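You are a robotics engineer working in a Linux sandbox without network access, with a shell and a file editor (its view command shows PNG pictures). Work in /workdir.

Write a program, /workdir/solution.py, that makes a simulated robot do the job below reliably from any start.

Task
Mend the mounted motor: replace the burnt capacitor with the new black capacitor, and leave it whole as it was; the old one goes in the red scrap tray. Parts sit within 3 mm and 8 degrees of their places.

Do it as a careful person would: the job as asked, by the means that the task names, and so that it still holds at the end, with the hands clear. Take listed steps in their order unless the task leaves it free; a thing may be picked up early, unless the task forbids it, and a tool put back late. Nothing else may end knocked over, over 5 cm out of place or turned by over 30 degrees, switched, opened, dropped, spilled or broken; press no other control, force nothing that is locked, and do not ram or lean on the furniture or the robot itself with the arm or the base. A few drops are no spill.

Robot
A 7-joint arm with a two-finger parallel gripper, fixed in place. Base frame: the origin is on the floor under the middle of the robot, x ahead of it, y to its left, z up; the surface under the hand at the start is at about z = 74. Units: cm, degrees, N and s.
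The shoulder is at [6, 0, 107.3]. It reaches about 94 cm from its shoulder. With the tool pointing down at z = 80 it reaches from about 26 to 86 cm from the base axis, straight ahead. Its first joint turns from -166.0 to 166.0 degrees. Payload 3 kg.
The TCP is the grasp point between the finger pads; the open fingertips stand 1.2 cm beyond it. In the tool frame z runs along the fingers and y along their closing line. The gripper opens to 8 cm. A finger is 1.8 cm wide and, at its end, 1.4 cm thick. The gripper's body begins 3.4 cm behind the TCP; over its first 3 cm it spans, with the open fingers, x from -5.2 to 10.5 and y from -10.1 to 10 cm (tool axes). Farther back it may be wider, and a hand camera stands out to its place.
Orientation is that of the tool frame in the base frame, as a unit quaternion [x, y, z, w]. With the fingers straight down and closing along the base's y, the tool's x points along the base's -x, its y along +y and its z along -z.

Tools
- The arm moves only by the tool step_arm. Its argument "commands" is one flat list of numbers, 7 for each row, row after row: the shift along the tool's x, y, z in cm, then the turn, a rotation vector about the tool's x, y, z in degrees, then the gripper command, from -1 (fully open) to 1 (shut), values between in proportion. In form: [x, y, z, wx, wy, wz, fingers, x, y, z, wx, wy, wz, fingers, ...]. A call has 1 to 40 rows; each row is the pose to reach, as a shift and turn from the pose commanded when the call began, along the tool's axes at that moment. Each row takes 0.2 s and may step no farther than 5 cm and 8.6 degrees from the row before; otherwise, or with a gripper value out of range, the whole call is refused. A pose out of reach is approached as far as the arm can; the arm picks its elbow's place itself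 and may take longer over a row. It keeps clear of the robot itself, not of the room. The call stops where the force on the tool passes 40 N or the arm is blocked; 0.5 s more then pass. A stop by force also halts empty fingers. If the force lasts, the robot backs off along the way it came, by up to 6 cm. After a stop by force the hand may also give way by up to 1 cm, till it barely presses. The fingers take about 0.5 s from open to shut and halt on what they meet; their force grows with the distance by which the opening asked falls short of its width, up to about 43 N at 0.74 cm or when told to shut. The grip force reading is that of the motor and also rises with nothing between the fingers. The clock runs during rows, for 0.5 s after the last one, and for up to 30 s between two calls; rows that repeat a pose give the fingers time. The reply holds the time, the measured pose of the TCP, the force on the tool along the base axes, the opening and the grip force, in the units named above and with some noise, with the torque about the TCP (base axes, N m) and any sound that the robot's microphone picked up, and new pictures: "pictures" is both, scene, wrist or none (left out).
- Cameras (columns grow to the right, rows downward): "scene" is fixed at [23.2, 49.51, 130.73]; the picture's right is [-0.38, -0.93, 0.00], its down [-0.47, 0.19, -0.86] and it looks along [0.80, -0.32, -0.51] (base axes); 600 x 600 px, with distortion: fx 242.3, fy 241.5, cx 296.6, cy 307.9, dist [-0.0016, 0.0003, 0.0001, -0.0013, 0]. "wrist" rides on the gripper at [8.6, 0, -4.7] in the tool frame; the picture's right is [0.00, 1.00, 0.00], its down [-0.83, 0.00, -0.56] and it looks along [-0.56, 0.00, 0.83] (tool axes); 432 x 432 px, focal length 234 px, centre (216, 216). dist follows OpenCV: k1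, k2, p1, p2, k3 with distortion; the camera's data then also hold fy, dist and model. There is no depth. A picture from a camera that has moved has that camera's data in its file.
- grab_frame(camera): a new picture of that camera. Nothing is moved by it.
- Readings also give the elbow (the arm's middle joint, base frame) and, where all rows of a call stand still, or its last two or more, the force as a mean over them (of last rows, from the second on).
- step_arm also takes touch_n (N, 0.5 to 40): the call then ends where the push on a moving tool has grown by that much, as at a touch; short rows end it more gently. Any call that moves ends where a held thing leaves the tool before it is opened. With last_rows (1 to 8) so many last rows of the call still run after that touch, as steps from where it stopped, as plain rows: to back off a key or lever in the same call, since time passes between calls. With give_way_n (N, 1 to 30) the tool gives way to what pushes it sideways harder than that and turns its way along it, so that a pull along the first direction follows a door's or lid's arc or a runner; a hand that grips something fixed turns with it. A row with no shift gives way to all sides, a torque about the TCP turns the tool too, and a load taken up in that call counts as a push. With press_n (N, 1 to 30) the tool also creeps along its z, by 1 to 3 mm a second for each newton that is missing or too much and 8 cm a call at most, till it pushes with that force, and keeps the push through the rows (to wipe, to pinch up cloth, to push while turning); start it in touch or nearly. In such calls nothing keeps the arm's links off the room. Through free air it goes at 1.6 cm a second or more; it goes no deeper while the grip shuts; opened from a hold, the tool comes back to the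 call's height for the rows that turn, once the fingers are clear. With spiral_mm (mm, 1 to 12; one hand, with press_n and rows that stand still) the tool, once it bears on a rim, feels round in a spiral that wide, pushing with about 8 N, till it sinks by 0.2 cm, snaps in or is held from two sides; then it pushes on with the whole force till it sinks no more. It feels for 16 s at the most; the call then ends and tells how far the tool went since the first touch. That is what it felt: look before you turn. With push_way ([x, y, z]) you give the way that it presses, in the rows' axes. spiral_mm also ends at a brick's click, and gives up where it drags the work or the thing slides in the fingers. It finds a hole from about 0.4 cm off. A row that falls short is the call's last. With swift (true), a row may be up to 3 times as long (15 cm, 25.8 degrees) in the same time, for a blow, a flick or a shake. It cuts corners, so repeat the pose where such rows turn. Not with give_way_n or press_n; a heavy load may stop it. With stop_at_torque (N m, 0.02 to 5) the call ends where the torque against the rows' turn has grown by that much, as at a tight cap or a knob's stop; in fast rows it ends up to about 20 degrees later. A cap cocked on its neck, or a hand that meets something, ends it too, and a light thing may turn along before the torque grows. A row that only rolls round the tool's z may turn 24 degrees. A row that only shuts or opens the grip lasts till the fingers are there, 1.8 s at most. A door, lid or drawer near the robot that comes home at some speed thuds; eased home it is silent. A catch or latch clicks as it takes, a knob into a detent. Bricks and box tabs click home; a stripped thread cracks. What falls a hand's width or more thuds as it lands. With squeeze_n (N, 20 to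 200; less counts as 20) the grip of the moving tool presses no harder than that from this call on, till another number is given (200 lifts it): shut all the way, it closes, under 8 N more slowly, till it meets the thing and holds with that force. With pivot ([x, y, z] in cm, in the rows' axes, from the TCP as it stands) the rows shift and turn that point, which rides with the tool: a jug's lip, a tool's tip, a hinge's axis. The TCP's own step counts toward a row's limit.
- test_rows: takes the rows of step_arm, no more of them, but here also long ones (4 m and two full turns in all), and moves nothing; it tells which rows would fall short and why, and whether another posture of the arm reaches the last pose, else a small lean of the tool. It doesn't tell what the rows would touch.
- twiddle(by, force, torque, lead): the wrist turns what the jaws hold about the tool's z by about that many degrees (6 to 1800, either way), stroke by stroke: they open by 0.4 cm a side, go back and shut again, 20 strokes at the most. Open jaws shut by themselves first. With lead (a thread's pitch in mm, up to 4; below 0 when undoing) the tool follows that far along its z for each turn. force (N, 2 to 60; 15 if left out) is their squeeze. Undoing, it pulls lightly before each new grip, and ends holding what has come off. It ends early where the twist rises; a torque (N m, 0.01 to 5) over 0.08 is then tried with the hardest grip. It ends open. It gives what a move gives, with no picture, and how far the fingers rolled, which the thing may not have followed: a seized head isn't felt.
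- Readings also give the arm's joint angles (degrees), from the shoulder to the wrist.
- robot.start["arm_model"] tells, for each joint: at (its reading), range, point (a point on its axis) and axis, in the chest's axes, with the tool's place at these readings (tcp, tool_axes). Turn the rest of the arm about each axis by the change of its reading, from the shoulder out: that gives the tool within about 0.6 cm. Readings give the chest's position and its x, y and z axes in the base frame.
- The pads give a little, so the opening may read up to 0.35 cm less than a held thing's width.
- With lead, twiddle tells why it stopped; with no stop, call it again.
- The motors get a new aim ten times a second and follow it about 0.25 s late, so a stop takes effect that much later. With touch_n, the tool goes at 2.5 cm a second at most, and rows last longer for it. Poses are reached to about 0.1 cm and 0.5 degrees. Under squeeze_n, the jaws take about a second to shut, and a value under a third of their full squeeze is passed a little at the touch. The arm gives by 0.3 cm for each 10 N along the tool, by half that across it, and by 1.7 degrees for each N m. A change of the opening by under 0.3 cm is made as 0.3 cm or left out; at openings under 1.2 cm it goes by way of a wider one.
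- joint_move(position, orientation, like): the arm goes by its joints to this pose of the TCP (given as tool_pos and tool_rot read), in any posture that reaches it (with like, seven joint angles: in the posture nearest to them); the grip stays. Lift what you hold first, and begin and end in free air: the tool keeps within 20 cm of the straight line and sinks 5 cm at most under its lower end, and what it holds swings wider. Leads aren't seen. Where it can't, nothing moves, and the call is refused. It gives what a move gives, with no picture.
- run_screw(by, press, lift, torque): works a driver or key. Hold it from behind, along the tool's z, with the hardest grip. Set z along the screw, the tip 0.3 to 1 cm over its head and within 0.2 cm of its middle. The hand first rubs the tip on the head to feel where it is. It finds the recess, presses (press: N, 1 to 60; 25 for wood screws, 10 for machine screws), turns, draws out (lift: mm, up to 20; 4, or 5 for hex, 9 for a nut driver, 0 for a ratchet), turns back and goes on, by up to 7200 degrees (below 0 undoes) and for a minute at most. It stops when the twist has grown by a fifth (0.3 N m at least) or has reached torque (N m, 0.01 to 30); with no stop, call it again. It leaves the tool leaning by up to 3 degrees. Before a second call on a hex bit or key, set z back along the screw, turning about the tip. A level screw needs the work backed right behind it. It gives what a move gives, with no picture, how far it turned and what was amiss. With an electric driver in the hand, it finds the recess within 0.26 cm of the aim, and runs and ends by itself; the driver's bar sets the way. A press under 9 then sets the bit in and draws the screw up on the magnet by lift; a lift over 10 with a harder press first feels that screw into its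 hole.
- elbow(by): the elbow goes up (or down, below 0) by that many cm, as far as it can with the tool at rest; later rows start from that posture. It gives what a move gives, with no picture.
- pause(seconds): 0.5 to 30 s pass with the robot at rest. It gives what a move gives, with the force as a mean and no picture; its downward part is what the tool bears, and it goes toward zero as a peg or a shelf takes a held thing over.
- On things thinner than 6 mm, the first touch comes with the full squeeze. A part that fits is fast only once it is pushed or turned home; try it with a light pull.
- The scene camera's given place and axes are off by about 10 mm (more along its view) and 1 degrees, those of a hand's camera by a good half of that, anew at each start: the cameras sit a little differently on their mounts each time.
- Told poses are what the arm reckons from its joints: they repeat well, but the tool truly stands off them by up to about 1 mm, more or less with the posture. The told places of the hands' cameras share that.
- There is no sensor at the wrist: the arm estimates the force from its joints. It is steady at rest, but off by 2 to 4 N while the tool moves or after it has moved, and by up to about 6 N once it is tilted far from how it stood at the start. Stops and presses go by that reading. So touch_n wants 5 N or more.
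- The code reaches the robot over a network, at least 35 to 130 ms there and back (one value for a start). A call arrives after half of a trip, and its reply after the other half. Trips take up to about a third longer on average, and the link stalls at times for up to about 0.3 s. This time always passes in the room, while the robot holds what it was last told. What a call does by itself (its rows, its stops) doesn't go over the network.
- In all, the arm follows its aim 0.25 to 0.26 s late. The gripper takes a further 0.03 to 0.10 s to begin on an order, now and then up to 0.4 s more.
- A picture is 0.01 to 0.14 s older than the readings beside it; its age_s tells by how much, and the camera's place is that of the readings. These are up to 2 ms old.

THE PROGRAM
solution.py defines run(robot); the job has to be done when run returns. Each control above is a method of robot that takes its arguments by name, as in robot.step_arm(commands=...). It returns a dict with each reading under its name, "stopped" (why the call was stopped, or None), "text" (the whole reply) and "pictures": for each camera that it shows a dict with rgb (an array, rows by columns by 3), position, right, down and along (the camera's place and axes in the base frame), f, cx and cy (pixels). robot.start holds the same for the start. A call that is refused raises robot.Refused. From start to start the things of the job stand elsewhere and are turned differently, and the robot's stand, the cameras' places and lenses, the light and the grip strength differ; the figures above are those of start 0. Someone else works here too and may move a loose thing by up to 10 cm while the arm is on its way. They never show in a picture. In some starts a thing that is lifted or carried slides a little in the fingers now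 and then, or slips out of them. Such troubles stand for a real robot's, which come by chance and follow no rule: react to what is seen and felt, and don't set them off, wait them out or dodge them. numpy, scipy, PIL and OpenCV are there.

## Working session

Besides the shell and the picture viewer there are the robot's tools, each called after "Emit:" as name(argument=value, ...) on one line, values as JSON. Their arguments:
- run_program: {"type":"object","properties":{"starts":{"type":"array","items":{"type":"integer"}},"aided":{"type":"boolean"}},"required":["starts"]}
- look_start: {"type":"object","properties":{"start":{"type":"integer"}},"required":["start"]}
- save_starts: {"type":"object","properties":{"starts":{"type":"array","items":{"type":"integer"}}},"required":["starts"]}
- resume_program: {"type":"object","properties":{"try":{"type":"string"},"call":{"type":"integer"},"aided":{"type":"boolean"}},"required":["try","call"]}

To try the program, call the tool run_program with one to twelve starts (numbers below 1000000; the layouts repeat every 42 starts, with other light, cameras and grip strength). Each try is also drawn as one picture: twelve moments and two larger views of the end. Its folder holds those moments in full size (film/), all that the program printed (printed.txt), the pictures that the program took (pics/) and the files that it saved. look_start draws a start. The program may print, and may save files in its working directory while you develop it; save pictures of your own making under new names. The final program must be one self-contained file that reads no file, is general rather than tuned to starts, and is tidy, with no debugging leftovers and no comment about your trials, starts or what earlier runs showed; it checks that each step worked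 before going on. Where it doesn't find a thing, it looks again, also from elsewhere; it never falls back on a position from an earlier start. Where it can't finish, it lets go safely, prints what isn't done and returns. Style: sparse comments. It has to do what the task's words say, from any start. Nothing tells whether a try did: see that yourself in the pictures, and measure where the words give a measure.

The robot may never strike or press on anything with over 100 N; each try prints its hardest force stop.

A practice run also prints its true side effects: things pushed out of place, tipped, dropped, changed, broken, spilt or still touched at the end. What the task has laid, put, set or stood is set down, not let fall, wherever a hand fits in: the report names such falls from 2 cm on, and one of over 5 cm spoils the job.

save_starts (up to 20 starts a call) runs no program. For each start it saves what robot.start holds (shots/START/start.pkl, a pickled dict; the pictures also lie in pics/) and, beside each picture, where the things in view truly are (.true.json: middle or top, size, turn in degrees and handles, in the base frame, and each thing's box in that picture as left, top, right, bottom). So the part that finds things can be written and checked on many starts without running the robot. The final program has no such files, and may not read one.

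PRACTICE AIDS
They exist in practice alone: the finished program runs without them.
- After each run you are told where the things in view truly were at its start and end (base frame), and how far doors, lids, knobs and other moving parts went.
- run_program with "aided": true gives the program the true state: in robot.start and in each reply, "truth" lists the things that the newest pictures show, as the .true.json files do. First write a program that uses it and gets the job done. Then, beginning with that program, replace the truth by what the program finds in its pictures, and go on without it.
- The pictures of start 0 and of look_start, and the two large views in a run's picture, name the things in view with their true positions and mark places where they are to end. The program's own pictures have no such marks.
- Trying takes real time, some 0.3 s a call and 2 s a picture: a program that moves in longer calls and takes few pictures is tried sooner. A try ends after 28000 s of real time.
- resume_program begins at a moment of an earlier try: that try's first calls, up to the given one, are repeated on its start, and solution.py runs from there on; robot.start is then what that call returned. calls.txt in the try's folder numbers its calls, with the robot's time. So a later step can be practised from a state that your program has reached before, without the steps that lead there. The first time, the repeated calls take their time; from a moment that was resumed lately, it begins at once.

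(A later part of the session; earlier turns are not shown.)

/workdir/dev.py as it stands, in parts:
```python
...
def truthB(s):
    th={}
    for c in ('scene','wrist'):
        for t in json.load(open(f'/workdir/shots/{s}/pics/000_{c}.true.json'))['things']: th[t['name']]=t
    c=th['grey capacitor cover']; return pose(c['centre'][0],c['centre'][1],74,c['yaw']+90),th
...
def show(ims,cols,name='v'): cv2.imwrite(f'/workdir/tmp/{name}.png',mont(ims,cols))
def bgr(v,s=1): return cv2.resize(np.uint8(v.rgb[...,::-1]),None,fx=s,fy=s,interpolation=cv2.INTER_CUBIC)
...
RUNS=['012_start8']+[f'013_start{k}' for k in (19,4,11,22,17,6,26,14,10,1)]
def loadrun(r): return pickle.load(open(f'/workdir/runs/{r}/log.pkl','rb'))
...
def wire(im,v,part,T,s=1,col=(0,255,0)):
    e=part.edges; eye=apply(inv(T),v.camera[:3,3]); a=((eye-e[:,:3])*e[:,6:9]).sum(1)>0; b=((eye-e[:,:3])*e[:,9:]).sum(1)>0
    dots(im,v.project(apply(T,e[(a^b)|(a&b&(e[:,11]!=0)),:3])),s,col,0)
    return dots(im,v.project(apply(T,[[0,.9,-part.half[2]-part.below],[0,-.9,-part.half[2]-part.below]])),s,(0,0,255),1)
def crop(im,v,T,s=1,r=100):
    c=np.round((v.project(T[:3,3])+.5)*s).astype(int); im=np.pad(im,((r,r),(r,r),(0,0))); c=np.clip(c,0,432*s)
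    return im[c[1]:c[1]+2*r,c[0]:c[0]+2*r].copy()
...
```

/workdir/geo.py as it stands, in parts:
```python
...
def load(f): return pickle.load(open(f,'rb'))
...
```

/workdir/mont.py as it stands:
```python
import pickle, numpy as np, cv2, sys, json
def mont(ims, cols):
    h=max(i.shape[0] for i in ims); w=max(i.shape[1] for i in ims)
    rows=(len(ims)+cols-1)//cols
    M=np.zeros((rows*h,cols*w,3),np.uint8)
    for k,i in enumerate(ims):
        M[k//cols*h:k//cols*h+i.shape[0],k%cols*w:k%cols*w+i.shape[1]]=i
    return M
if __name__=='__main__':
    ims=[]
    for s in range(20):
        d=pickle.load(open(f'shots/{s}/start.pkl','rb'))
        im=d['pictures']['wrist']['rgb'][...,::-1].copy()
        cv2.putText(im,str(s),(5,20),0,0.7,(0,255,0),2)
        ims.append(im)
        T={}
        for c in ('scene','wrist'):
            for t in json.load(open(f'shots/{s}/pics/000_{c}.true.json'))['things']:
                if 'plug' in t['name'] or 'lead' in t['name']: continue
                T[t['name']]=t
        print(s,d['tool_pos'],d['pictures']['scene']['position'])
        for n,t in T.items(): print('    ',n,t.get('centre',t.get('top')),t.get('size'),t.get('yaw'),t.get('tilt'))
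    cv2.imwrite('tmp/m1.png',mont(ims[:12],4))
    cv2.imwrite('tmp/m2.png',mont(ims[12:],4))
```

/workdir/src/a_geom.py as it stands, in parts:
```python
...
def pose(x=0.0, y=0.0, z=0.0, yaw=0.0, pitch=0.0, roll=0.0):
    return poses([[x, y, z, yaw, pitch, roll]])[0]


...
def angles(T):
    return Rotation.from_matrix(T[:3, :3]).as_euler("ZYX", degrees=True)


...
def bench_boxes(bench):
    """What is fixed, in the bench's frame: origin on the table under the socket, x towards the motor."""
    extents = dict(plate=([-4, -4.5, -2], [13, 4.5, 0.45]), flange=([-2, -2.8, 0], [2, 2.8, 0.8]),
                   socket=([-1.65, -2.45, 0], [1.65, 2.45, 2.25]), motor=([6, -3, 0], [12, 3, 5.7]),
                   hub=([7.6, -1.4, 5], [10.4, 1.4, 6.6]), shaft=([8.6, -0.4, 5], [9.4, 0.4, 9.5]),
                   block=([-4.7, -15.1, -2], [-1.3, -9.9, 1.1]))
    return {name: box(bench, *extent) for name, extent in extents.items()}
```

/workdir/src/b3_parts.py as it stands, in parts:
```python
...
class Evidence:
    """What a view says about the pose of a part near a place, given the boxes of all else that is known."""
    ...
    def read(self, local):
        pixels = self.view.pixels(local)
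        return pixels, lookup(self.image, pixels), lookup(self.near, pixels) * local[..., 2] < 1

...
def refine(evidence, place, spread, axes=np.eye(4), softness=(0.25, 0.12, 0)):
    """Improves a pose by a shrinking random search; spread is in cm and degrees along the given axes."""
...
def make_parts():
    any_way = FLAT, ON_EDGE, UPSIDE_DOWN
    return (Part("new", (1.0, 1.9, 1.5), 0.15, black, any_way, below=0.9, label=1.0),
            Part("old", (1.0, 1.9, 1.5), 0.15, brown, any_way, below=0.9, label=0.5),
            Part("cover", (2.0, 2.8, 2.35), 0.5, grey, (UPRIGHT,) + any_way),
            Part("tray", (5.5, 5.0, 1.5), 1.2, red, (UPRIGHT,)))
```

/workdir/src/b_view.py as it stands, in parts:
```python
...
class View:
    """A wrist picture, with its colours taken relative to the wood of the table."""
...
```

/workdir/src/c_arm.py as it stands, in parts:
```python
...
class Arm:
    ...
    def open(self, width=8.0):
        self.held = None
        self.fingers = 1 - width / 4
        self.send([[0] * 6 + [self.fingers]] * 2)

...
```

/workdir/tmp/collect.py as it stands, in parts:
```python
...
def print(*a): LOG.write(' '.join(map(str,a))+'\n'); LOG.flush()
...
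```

View /workdir/tmp/v.png

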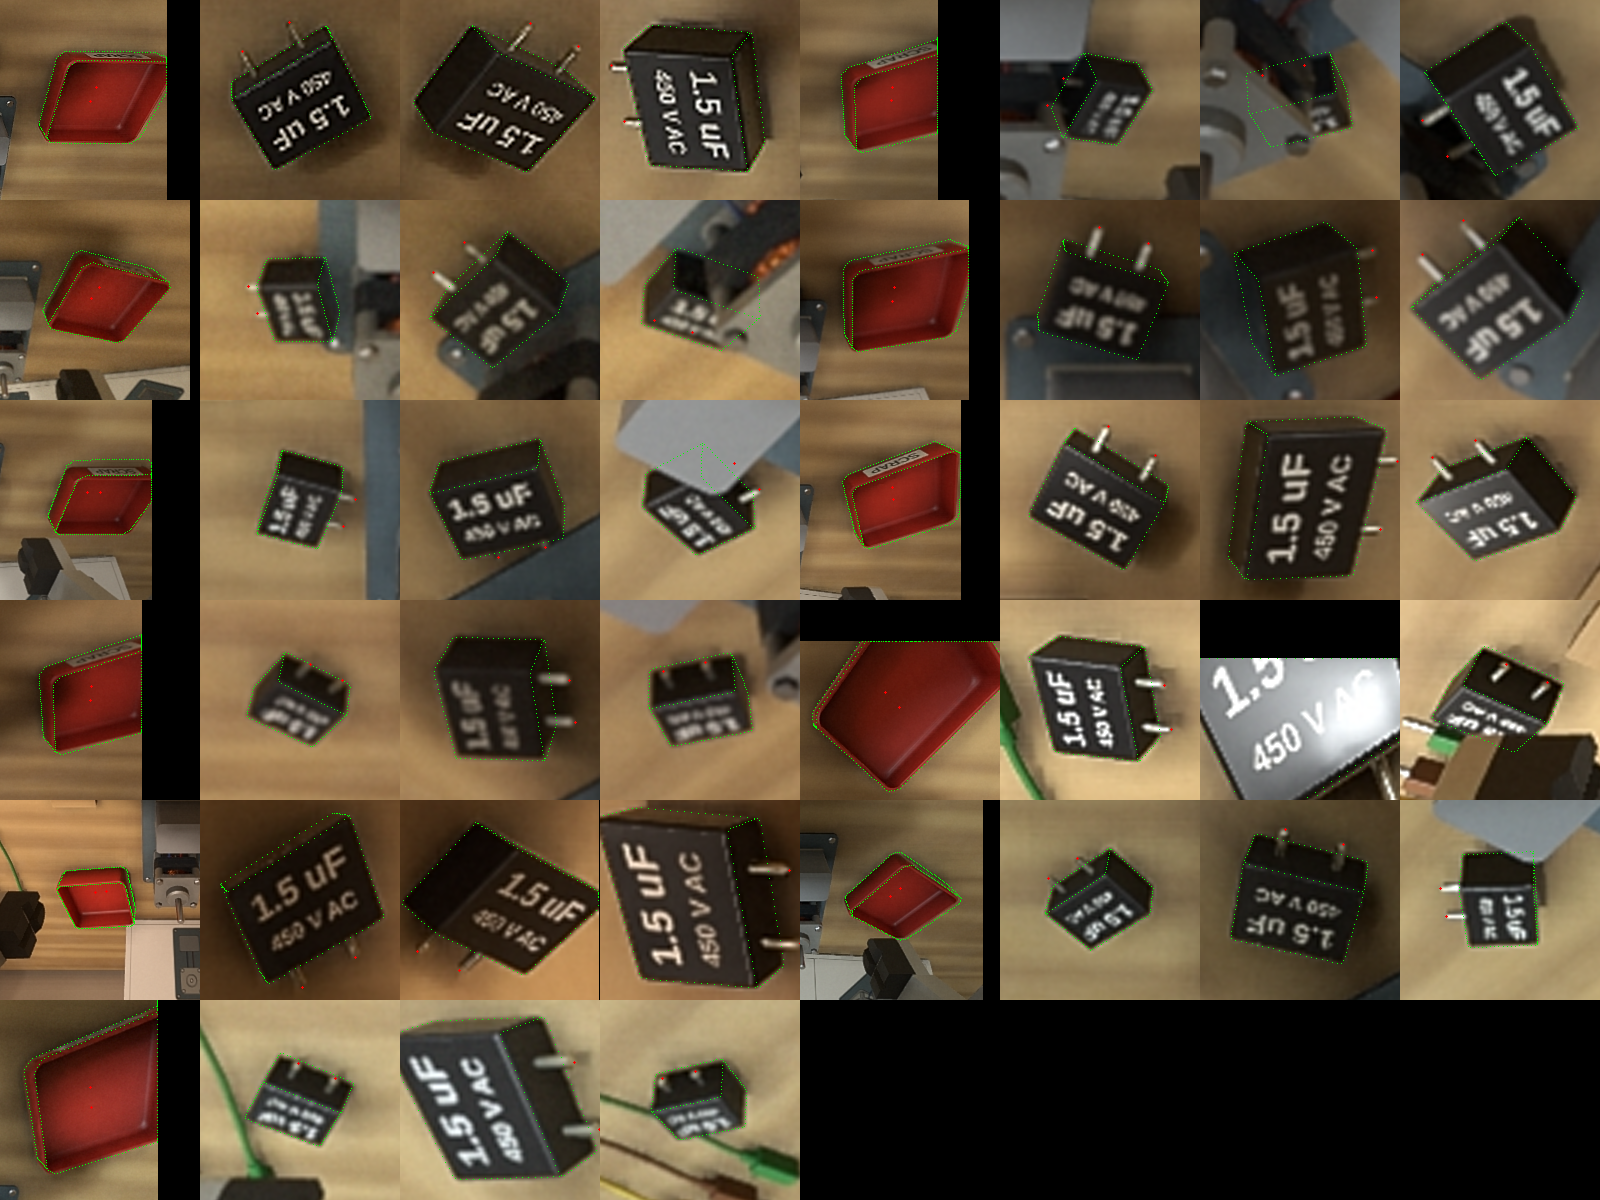

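```bash
cd /workdir && cat > tmp/t15.py <<'E'
exec(open('/workdir/dev.py').read())
cal=pickle.load(open('tmp/cal.pkl','rb')); ims=[]
new,old,cover,tray=make_parts()
for r in RUNS:
    d=loadrun(r); m,B=cal[r]; K=bench_boxes(B); L={e['name']:e for e in d['log']}
    for part,names,H0,seat in ((new,('newheld','sockhover2','plugged'),DOWN@pose(z=-.5),3.4),(cover,('coverheld2','coverover2','covered'),DOWN@pose(z=-.95),3.15)):
        if names[-1] not in L: continue
        s=f'{r} {part.name}'
        for n in names:
            e=L[n]; v=View(e['pic'],e['w'],m); T=v.tool@H0@pose(.2,0,-.2,0,3); t0=time.time()
            E=[Evidence(v,part,T[:3,3],K)]; sc,F=refine(E,T,[.3,.05,.3,.5,4,.5],v.tool); sc,F=refine(E,F,[.1,.04,.1,.4,1.5,.4],v.tool,(0,0))
            H=DOWN@inv(v.tool)@F; s+=f' | {sc:.2f} {np.round(H[:3,3],2)} {np.round(angles(H),1)}'
            if n==names[1] and r in RUNS[:8]: ims.append(crop(wire(bgr(v,2),v,part,F,2),v,F,2,200))
        print(s,'| seat',np.round((inv(B)@F)[:3,3]-[0,0,seat],2),round(time.time()-t0,2))
show(ims[:12],4)
for s in range(32):
    B,th=truthB(s); o=''
    for n in ('scrap tray','new black capacitor'):
        t=th.get(n)
        if t: q=inv(B)@pose(*t.get('top',t.get('centre')),t['yaw']); o+=f' {np.round(q[:2,3]).astype(int)} {angles(q)[0]:.0f}'
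    print(s,o,end=' ;' if s%4<3 else '\n')
E
python tmp/t15.py
```

```text
012_start8 new | 2.81 [ 0.03 -0.06 -0.55] [-1.2 -0.3 -0.4] | 1.80 [-0.06 -0.   -0.49] [ 0.7 -0.8  0. ] | 1.18 [-0.45  0.   -0.15] [ 0.1 -4.2  0.5] | seat [-0.27  0.04  0.38] 0.38
012_start8 cover | 1.47 [-0.06 -0.03 -0.95] [ 0.4 -0.1 -0.3] | 1.08 [-0.03 -0.03 -0.96] [ 0.  -0.3 -0.3] | 1.22 [-0.05 -0.02 -0.94] [ 0.2 -0.  -0.1] | seat [ 0.    0.   -0.05] 0.39
013_start19 new | 3.00 [ 0.15 -0.05 -0.61] [-0.2 -0.8  0.3] | 1.88 [ 0.03 -0.06 -0.5 ] [-0.4 -1.5 -0.2] | 1.12 [-0.59  0.02  0.2 ] [  0.2 -10.1   0.3] | seat [-0.66  0.06  0.65] 0.38
013_start19 cover | 1.81 [ 0.15 -0.04 -0.92] [0.1 0.3 0. ] | 1.17 [ 0.16 -0.05 -0.92] [-0.2  0.3 -0. ] | 1.32 [ 0.15 -0.05 -0.9 ] [-0.1  0.3  0. ] | seat [ 0.01 -0.03  0.02] 0.37
013_start4 new | 2.81 [ 0.16 -0.02 -0.53] [ 0.1 -0.4  0.4] | 1.61 [ 0.02  0.02 -0.42] [ 0.8 -1.5  0.6] | 1.48 [-0.04  0.01 -0.39] [ 0.8 -0.7  0.4] | seat [-0.09  0.01  0.04] 0.38
013_start4 cover | 1.70 [ 0.13 -0.01 -0.86] [ 0.3  0.  -0.1] | 1.08 [ 0.15 -0.01 -0.86] [ 0.2 -0.  -0.1] | 1.20 [ 0.1  -0.   -0.83] [0.2 1.1 0.3] | seat [ 0.03 -0.04 -0.01] 0.39
013_start11 new | 2.88 [ 0.12 -0.04 -0.55] [-0.5 -0.6 -0.3] | 1.83 [-0.   -0.03 -0.48] [-0.2 -1.2 -0.4] | 1.59 [-0.05 -0.02 -0.44] [ 0.9 -1.1  0.1] | seat [0.01 0.04 0.07] 0.35
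013_start11 cover | 1.77 [ 0.04 -0.03 -0.87] [ 0.1 -0.1  0.1] | 1.28 [ 0.04 -0.04 -0.87] [ 0.  -0.2  0.1] | 1.22 [ 0.04 -0.04 -0.84] [0.4 0.1 0. ] | seat [ 0.03 -0.    0.01] 0.37
013_start22 new | 2.95 [ 0.07  0.01 -0.69] [0.  0.1 0. ] | 1.82 [-0.03  0.02 -0.6 ] [ 0.  -0.7  0. ] | 1.65 [-0.07  0.03 -0.55] [ 0.4 -1.5  0. ] | seat [-0.02  0.04  0.02] 0.33
013_start22 cover | 1.54 [-0.06  0.04 -1.01] [0.1 0.4 0.6] | 1.27 [-0.05  0.04 -1.01] [0.2 0.4 0.6] | 1.22 [-0.03  0.03 -0.98] [-0.   0.2  0.3] | seat [ 0.05  0.02 -0.02] 0.35
013_start17 new | 2.67 [ 0.19 -0.01 -0.63] [ 0.6 -0.4 -0.1] | 1.63 [ 0.07 -0.02 -0.54] [-0.3 -1.3 -0.5] | 1.62 [-0.06  0.   -0.48] [ 0.5 -0.2  0.3] | seat [-0.13 -0.08  0.29] 0.35
013_start17 cover | 1.55 [ 0.07 -0.   -0.93] [ 0.2 -0.   0.1] | 1.09 [ 0.08 -0.01 -0.93] [ 0.1 -0.2  0. ] | 1.22 [ 0.07 -0.01 -0.91] [ 0.3 -0.  -0.1] | seat [ 0.07 -0.01 -0.01] 0.39
013_start10 new | 1.83 [ 0.06  0.05 -0.64] [ 0.3 -0.4 -0.8] | 1.65 [-0.04  0.05 -0.56] [ 0.5 -1.5 -0.6] | 1.47 [-0.05  0.06 -0.52] [ 0.5 -0.4  0.3] | seat [0.06 0.05 0.05] 0.38
013_start10 cover | 1.86 [ 0.01  0.04 -1.03] [-0.6  0.  -0.4] | 1.16 [ 0.01  0.05 -1.03] [-0.6 -0.  -0.4] | 1.22 [ 0.03  0.06 -1.01] [-0.1 -0.1 -0.1] | seat [ 0.07  0.01 -0.01] 0.39
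0  [ 4 14] -79 [  7 -17] -90 ;1  [-13   9] -69 [  9 -20] 58 ;2  [-2 16] -87 [-14  -3] 157 ;3  [ 1 13] -67 [-11  -3] 166
4  [ 8 -6] -170 ;5  [ 4 17] -89 [-19   0] -81 ;6  [-6 15] -71 [  9 -10] 53 ;7  [ 8 14] -97 [-19  -6] -58
8  [-4 13] -92 [-9 -2] 120 ;9  [-16   9] -175 [  6 -11] 160 ;10  [ 6 14] -122 [  5 -10] 129 ;11  [-4 12] -78 [-6 -1] 72
12  [ 4 14] -93 [-10 -18] -127 ;13  [ 4 17] -84 [-15   0] -53 ;14  [ 16 -11] 6 [-13   2] -60 ;15  [-4 16] -69 [-12  -3] -14
16  [ 3 13] -121 [-13  -9] -133 ;17  [-3 14] -65 [-9 -9] 57 ;18  [-2 12] -82 [ 12 -14] 105 ;19  [-4 16] -71 [8 5] 162
20  [-4 13] -70 [-17 -16] -116 ;21  [ 2 12] -87 [-19   1] -100 ;22  [ 4 18] -90 [ 4 -7] -19 ;23  [-2 15] -57 [-8 -3] -94
24  [-20   2] -162 [ -8 -19] -70 ;25  [ 2 16] -104 [ 10 -11] 111 ;26  [-17   5] 143 [ -6 -19] -8 ;27  [-6 15] -114 [-12 -16] 95
28  [-1 18] -103 [-16  -4] -145 ;29  [-2 12] -113 [  5 -14] -113 ;30  [ 4 12] -83 [-12   9] -72 ;31  [ 2 11] -86 [-10   2] -7
```

View /workdir/tmp/v.png

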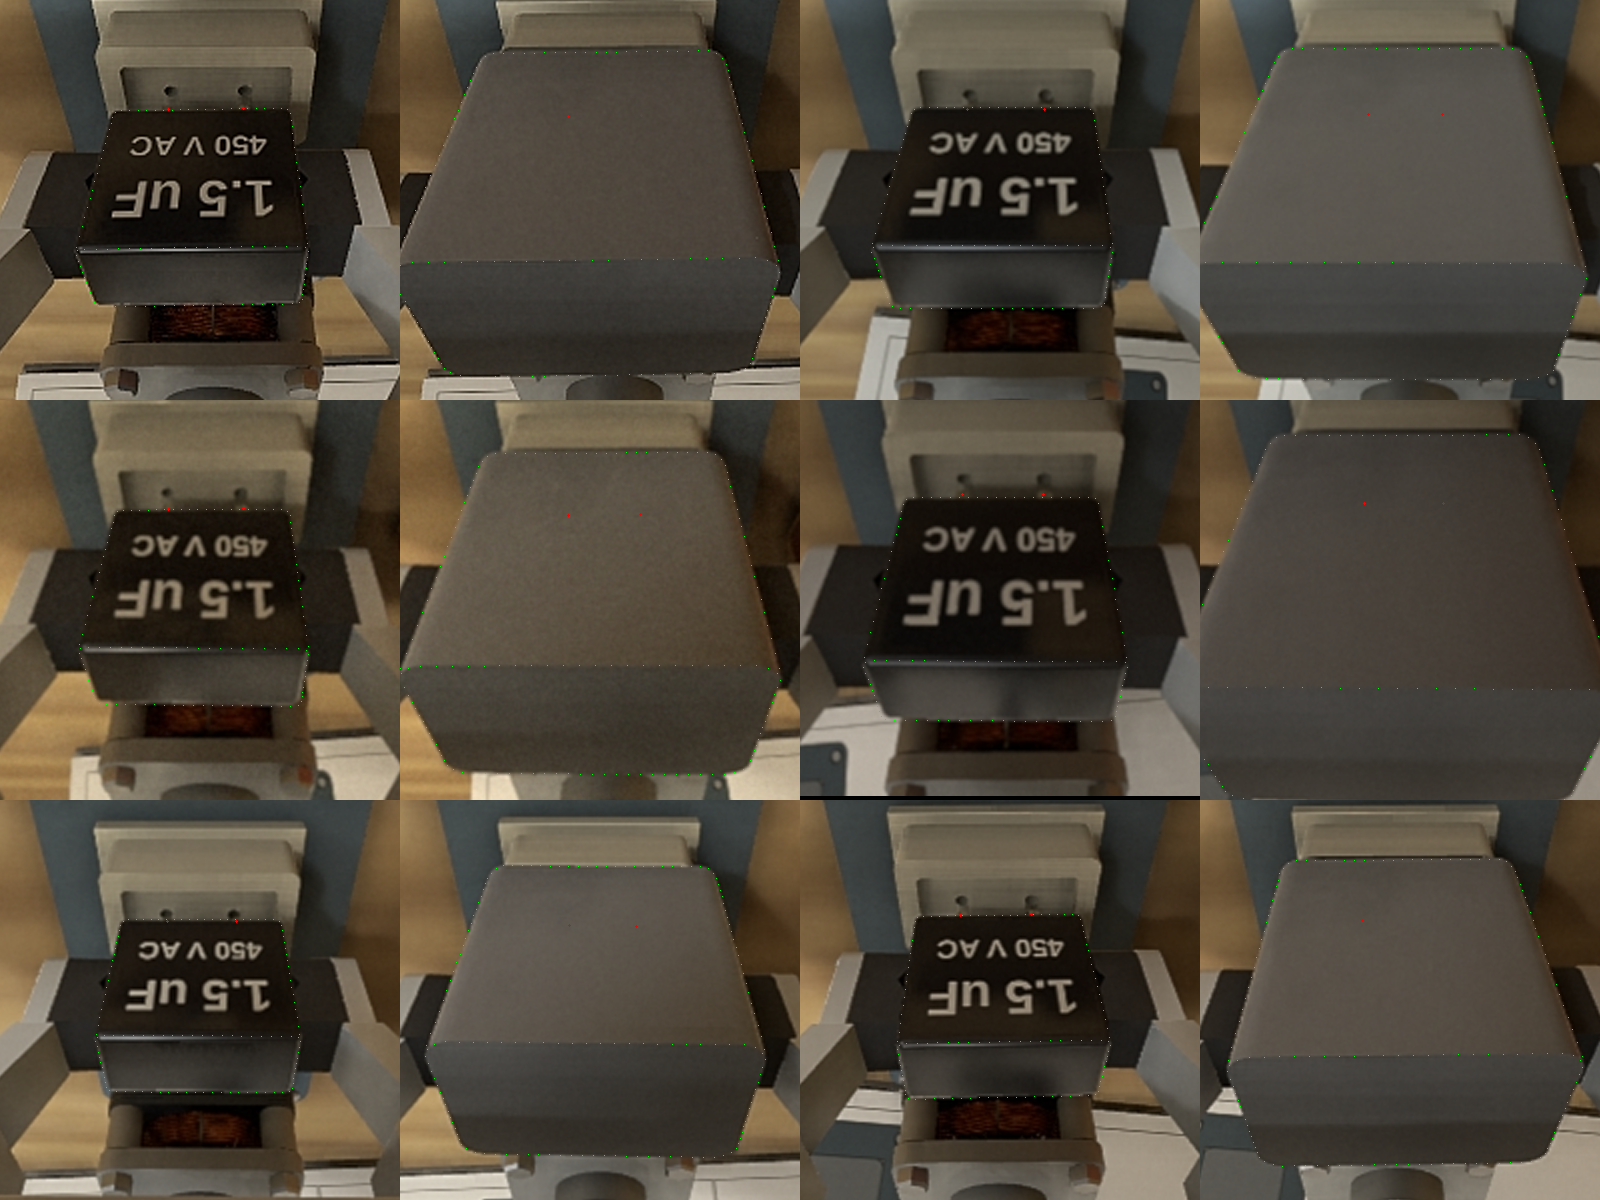

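```bash
cd /workdir && python - <<'E'
import pickle,numpy as np
d=pickle.load(open('shots/0/start.pkl','rb')); m=d['arm_model']; print(m if not isinstance(m,dict) else {k:v for k,v in m.items()})
E
grep -n "test_rows" -r runs/*/calls.txt | head -3; grep -n -i "fall short" -r runs/*/printed.txt | head -3 | cut -c1-700
```

```text
{'at': [23.79, -17.44, 0.12, 142.4, 0.03, 55.0, 23.9], 'range': [[-164.0, 164.0], [-99.0, 99.0], [-164.0, 164.0], [6.0, 174.0], [-164.0, 164.0], [-33.0, 179.0], [-209.0, 119.0]], 'point': [[6.0, 0.0, 0.0], [6.0, 0.0, 0.0], [-2.66, -3.82, 30.15], [4.53, -0.63, 32.62], [37.62, 14.03, 17.37], [37.62, 14.03, 17.37], [45.68, 17.6, 6.68]], 'axis': [[0.0, 0.0, 1.0], [-0.4035, 0.915, 0.0], [-0.2742, -0.1209, 0.9541], [-0.4053, 0.9142, -0.0006], [0.7493, 0.3318, -0.5731], [-0.405, 0.9143, -0.0002], [0.0006, 0.0001, -1.0]], 'slides': [False, False, False, False, False, False, False], 'tcp': [45.68, 17.6, -3.32], 'tool_axes': [[-1.0, 0.0002, -0.0006], [0.0002, 1.0, 0.0001], [0.0006, 0.0001, -1.0]]}
runs/012_start19/calls.txt:9:9 11.0 s test_rows
runs/012_start19/calls.txt:10:10 11.1 s test_rows
runs/012_start8/calls.txt:9:9 12.4 s test_rows
runs/012_start19/printed.txt:2:{'stopped': None, 'text': 'would fall short: row 1 (row 1: the arm is stretched; short by 22.2 cm and 8.0 degrees; no clear posture reaches the last pose from here)', 'would fall short': 'row 1 (row 1: the arm is stretched; short by 22.2 cm and 8.0 degrees; no clear posture reaches the last pose from here)', 'pictures': {}}
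runs/012_start8/printed.txt:2:{'stopped': None, 'text': 'would fall short: row 1 (row 1: the arm is stretched; short by 22.2 cm and 9.0 degrees; no clear posture reaches the last pose from here)', 'would fall short': 'row 1 (row 1: the arm is stretched; short by 22.2 cm and 9.0 degrees; no clear posture reaches the last pose from here)', 'pictures': {}}
```

```bash
cd /workdir; ls -la . src tmp runs | head -120; wc -l src/*.py dev.py solution.py; cat src/a_geom.py src/b_view.py
```

```text
.:
total 60
drwxr-xr-x  8 agent agent 4096 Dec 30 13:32 .
drwxr-xr-x 22 root  root  4096 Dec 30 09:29 ..
-rw-r--r--  1 agent agent 1994 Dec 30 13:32 dev.py
-rw-r--r--  1 agent agent 1477 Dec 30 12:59 geo.py
-rw-r--r--  1 agent agent 2054 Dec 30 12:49 lib0.py
-rw-r--r--  1 agent agent 1091 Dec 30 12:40 mont.py
drwxr-xr-x  2 agent agent 4096 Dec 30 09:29 pics
drwxr-xr-x 23 agent agent 4096 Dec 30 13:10 runs
drwxr-xr-x 34 agent agent 4096 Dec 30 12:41 shots
-rw-r--r--  1 agent agent 6764 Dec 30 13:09 solution.py
drwxr-xr-x  2 agent agent 4096 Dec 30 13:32 src
drwxr-xr-x  3 agent agent 4096 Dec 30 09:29 start0
drwxr-xr-x  2 agent agent 4096 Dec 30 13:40 tmp
-rw-r--r--  1 agent agent  232 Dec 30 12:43 up.py

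runs:
total 92
drwxr-xr-x 23 agent agent 4096 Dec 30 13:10 .
drwxr-xr-x  8 agent agent 4096 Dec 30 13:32 ..
drwxr-xr-x  3 agent agent 4096 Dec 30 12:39 002_start1
drwxr-xr-x  4 agent agent 4096 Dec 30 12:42 004_start0
drwxr-xr-x  4 agent agent 4096 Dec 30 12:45 005_start0
drwxr-xr-x  4 agent agent 4096 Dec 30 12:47 006_start0
drwxr-xr-x  4 agent agent 4096 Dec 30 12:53 007_start0
drwxr-xr-x  4 agent agent 4096 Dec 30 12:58 008_start0
drwxr-xr-x  4 agent agent 4096 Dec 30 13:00 009_start0
drwxr-xr-x  4 agent agent 4096 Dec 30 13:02 010_start0
drwxr-xr-x  4 agent agent 4096 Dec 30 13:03 011_start0
drwxr-xr-x  4 agent agent 4096 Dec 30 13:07 012_start19
drwxr-xr-x  4 agent agent 4096 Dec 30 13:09 012_start8
drwxr-xr-x  4 agent agent 4096 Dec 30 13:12 013_start1
drwxr-xr-x  4 agent agent 4096 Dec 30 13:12 013_start10
drwxr-xr-x  4 agent agent 4096 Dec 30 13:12 013_start11
drwxr-xr-x  4 agent agent 4096 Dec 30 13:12 013_start14
drwxr-xr-x  4 agent agent 4096 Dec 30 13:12 013_start17
drwxr-xr-x  4 agent agent 4096 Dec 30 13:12 013_start19
drwxr-xr-x  4 agent agent 4096 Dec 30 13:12 013_start22
drwxr-xr-x  4 agent agent 4096 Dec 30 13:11 013_start26
drwxr-xr-x  4 agent agent 4096 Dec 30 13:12 013_start4
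drwxr-xr-x  4 agent agent 4096 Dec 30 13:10 013_start6

src:
total 40
drwxr-xr-x 2 agent agent  4096 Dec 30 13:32 .
drwxr-xr-x 8 agent agent  4096 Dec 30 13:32 ..
-rw-r--r-- 1 agent agent  3700 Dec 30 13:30 a_geom.py
-rw-r--r-- 1 agent agent  4686 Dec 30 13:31 b2_bench.py
-rw-r--r-- 1 agent agent 11940 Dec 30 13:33 b3_parts.py
-rw-r--r-- 1 agent agent  3078 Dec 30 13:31 b_view.py
-rw-r--r-- 1 agent agent  3278 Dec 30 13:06 c_arm.py

tmp:
total 14728
drwxr-xr-x 2 agent agent    4096 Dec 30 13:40 .
drwxr-xr-x 8 agent agent    4096 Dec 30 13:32 ..
-rw-r--r-- 1 agent agent    1109 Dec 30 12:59 ba0.py
-rw-r--r-- 1 agent agent     184 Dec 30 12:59 c0.npy
-rw-r--r-- 1 agent agent    3814 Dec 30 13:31 cal.pkl
-rw-r--r-- 1 agent agent    6764 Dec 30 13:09 collect.py
-rw-r--r-- 1 agent agent 3324060 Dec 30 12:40 m1.png
-rw-r--r-- 1 agent agent 2126267 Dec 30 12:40 m2.png
-rw-r--r-- 1 agent agent 3135719 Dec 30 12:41 m3.png
-rw-r--r-- 1 agent agent     806 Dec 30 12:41 m3.py
-rw-r--r-- 1 agent agent    1215 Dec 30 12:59 ortho.py
-rw-r--r-- 1 agent agent     421 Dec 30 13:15 showlog.py
-rw-r--r-- 1 agent agent    1000 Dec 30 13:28 t10.py
-rw-r--r-- 1 agent agent    1367 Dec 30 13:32 t11.py
-rw-r--r-- 1 agent agent    1080 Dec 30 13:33 t12.py
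-rw-r--r-- 1 agent agent    1093 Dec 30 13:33 t13.py
-rw-r--r-- 1 agent agent    1075 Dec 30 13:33 t14.py
-rw-r--r-- 1 agent agent    1299 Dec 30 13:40 t15.py
-rw-r--r-- 1 agent agent     682 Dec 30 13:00 t2.py
-rw-r--r-- 1 agent agent    1102 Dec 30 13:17 t3.py
-rw-r--r-- 1 agent agent     973 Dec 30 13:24 t4.py
-rw-r--r-- 1 agent agent    1434 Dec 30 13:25 t5.py
-rw-r--r-- 1 agent agent     587 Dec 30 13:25 t6.py
-rw-r--r-- 1 agent agent     343 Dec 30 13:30 t7.py
-rw-r--r-- 1 agent agent     691 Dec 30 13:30 t8.py
-rw-r--r-- 1 agent agent     461 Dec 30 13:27 t9.py
-rw-r--r-- 1 agent agent 1026518 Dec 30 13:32 tex.pkl
-rw-r--r-- 1 agent agent 1978460 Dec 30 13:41 v.png
-rw-r--r-- 1 agent agent 3377083 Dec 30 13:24 v2.png
  101 src/a_geom.py
   75 src/b2_bench.py
  237 src/b3_parts.py
   60 src/b_view.py
   86 src/c_arm.py
   30 dev.py
   95 solution.py
  684 total
import cv2
import numpy as np
from numpy.linalg import inv, norm
from scipy.optimize import least_squares
from scipy.spatial.transform import Rotation

TABLE_Z = 74.0
SHOULDER = np.array([6.0, 0.0])
DOWN = np.diag([-1.0, 1.0, -1.0, 1.0])
LENS = np.array([[0, -0.827, -0.562, 8.575], [1, 0, 0, 0], [0, -0.562, 0.827, -4.71], [0, 0, 0, 1]])


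def pose(x=0.0, y=0.0, z=0.0, yaw=0.0, pitch=0.0, roll=0.0):
    return poses([[x, y, z, yaw, pitch, roll]])[0]


def poses(rows):
    """A stack of poses from rows of x, y, z, yaw, pitch and roll."""
    rows = np.array(rows, float)
    T = np.tile(np.eye(4), (len(rows), 1, 1))
    T[:, :3, :3] = Rotation.from_euler("ZYX", rows[:, 3:], degrees=True).as_matrix()
    T[:, :3, 3] = rows[:, :3]
    return T


def hand(*args, **kwargs):
    """A tool pose: fingers down, and with a positive pitch the camera's side raised."""
    return pose(*args, **kwargs) @ DOWN


def angles(T):
    return Rotation.from_matrix(T[:3, :3]).as_euler("ZYX", degrees=True)


def apply(T, points):
    """Points moved by a pose, or by each pose of a stack."""
    return np.asarray(points) @ T[..., :3, :3].swapaxes(-1, -2) + (T[:, None, :3, 3] if T.ndim > 2 else T[:3, 3])


def raised(T, height):
    return pose(z=height) @ T


def gap(A, B):
    """Distance and angle between two poses."""
    cosine = (np.trace(A[:3, :3].T @ B[:3, :3]) - 1) / 2
    return norm(A[:3, 3] - B[:3, 3]), np.degrees(np.arccos(np.clip(cosine, -1, 1)))


def bearing(T):
    x, y = (T[..., :2, 3] - SHOULDER).T
    return np.degrees(np.arctan2(y, x))


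def grid(*axes):
    return np.stack(np.meshgrid(*axes, indexing="ij"), -1).reshape(-1, len(axes))


def shell(half, spacing):
    """Points on the surface of a box about the origin."""
    points = grid(*[np.linspace(-h, h, int(np.ceil(2 * h / spacing)) + 1) for h in half])
    return points[np.isclose(abs(points), half).any(1)]


def box(T, low, high):
    """A box as the pose of its middle and its half sizes."""
    low, high = np.array(low, float), np.array(high, float)
    return T @ pose(*(low + high) / 2), (high - low) / 2


def box_distance(points, T, half):
    out = np.abs(apply(inv(T), points)) - half
    return norm(np.maximum(out, 0), axis=-1) + np.minimum(out.max(-1), 0)


def free_share(start, points, boxes):
    """Which share of the way from start to each point is free of the boxes."""
    share = np.ones(points.shape[:-1])
    for T, half in boxes:
        origin = apply(inv(T), start)
        way = apply(inv(T), points) - origin + 1e-9
        ends = (-half - origin) / way, (half - origin) / way
        enter, leave = np.minimum(*ends).max(-1), np.maximum(*ends).min(-1)
        share = np.where((enter < leave) & (enter > 0), np.minimum(share, enter), share)
    return share


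def finger_boxes(tool, width):
    """The fingers' ends, and behind them their links, which slope outward."""
    parts = [(0.0, 1.45, -1.1, 1.25), (0.5, 2.1, -1.6, -0.6), (1.0, 2.7, -3.6, -1.4)]
    return [box(tool @ pose(yaw=side), [-0.95, width / 2 + a, low], [0.95, width / 2 + b, high])
            for side in (0, 180) for a, b, low, high in parts]


def bench_boxes(bench):
    """What is fixed, in the bench's frame: origin on the table under the socket, x towards the motor."""
    extents = dict(plate=([-4, -4.5, -2], [13, 4.5, 0.45]), flange=([-2, -2.8, 0], [2, 2.8, 0.8]),
                   socket=([-1.65, -2.45, 0], [1.65, 2.45, 2.25]), motor=([6, -3, 0], [12, 3, 5.7]),
                   hub=([7.6, -1.4, 5], [10.4, 1.4, 6.6]), shaft=([8.6, -0.4, 5], [9.4, 0.4, 9.5]),
                   block=([-4.7, -15.1, -2], [-1.3, -9.9, 1.1]))
    return {name: box(bench, *extent) for name, extent in extents.items()}
def ramp(value, zero, one):
    return np.clip((value - zero) / (one - zero), 0, 1)


def blur(image, sigma):
    return cv2.GaussianBlur(image, (0, 0), sigma)


def lookup(image, pixels):
    """Reads an image between its pixels; outside it reads zero."""
    flat = np.float32(pixels).reshape(-1, 2)
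    rows = np.pad(flat, ((0, -len(flat) % 1024 + 1024), (0, 0))).reshape(-1, 1024, 2)
    values = cv2.remap(image, rows, None, cv2.INTER_LINEAR).reshape((-1,) + image.shape[2:])
    return values[:len(flat)].reshape(pixels.shape[:-1] + image.shape[2:])


class View:
    """A wrist picture, with its colours taken relative to the wood of the table."""

    def __init__(self, picture, width, mount):
        self.width, self.mount = width, mount
        self.told = pose(*picture["position"])
        self.told[:3, :3] = Rotation.from_matrix(np.c_[picture["right"], picture["down"], picture["along"]]).as_matrix()
        self.tool = self.told @ inv(LENS)
        self.focal, self.centre = picture["f"], np.float32([picture["cx"] - 0.5, picture["cy"] - 0.5])
        self.rgb = picture["rgb"].astype(np.float32)
        red, green, blue = np.log(blur(self.rgb, 0.7) + 4).transpose(2, 0, 1)
        light, warm, green = (red + green + blue) / 3, red - blue, green - (red + blue) / 2
        wood = (abs(warm - 0.7) < 0.38) & (abs(green - 0.11) < 0.09) & (light > 3.7)
        lit = wood & (light >= np.median(light[wood])) if wood.sum() > 500 else light >= np.median(light)
        self.light, self.warm, self.green = (c - np.median(c[lit]) for c in (light, warm, green))
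        self.plain = self.rgb / np.median(self.rgb[lit], 0)
        # Wood grows warmer in the shade; allowing for that, it has no paleness.
        self.pale = 0.3 * np.maximum(-self.light - 0.2, 0) - self.warm
        self.wood = ramp(self.pale, 0.3, 0.15) * ramp(self.pale, -0.5, -0.3) * ramp(abs(self.green - 0.03), 0.18, 0.12)

    @property
    def camera(self):
        return self.told @ self.mount

    def pixels(self, local):
        return local[..., :2] / np.maximum(local[..., 2:], 0.01) * self.focal + self.centre

    def project(self, points):
        return self.pixels(apply(inv(self.camera), points))

    def nearness(self, boxes, margin):
        """For each pixel the inverse depth of the nearest box that it shows, or zero."""
        image = np.zeros(self.light.shape, np.float32)
        for T, half in boxes:
            T, half = inv(self.camera) @ T, half + margin
            corners = apply(T, shell(half, 99))
            if corners[:, 2].max() > 1:
                mask = np.zeros(image.shape, np.uint8)
                cv2.fillConvexPoly(mask, cv2.convexHull(np.int32(np.clip(self.pixels(corners), -2e4, 2e4))), 1)
                far = 100 * np.c_[(np.c_[columns, rows] - self.centre) / self.focal, np.ones(len(rows))]
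                share = free_share(np.zeros(3), far, [(T, half)])
                image[rows, columns] = np.maximum(image[rows, columns], (share < 1) / (100 * share + 2 * margin))
        return image
```

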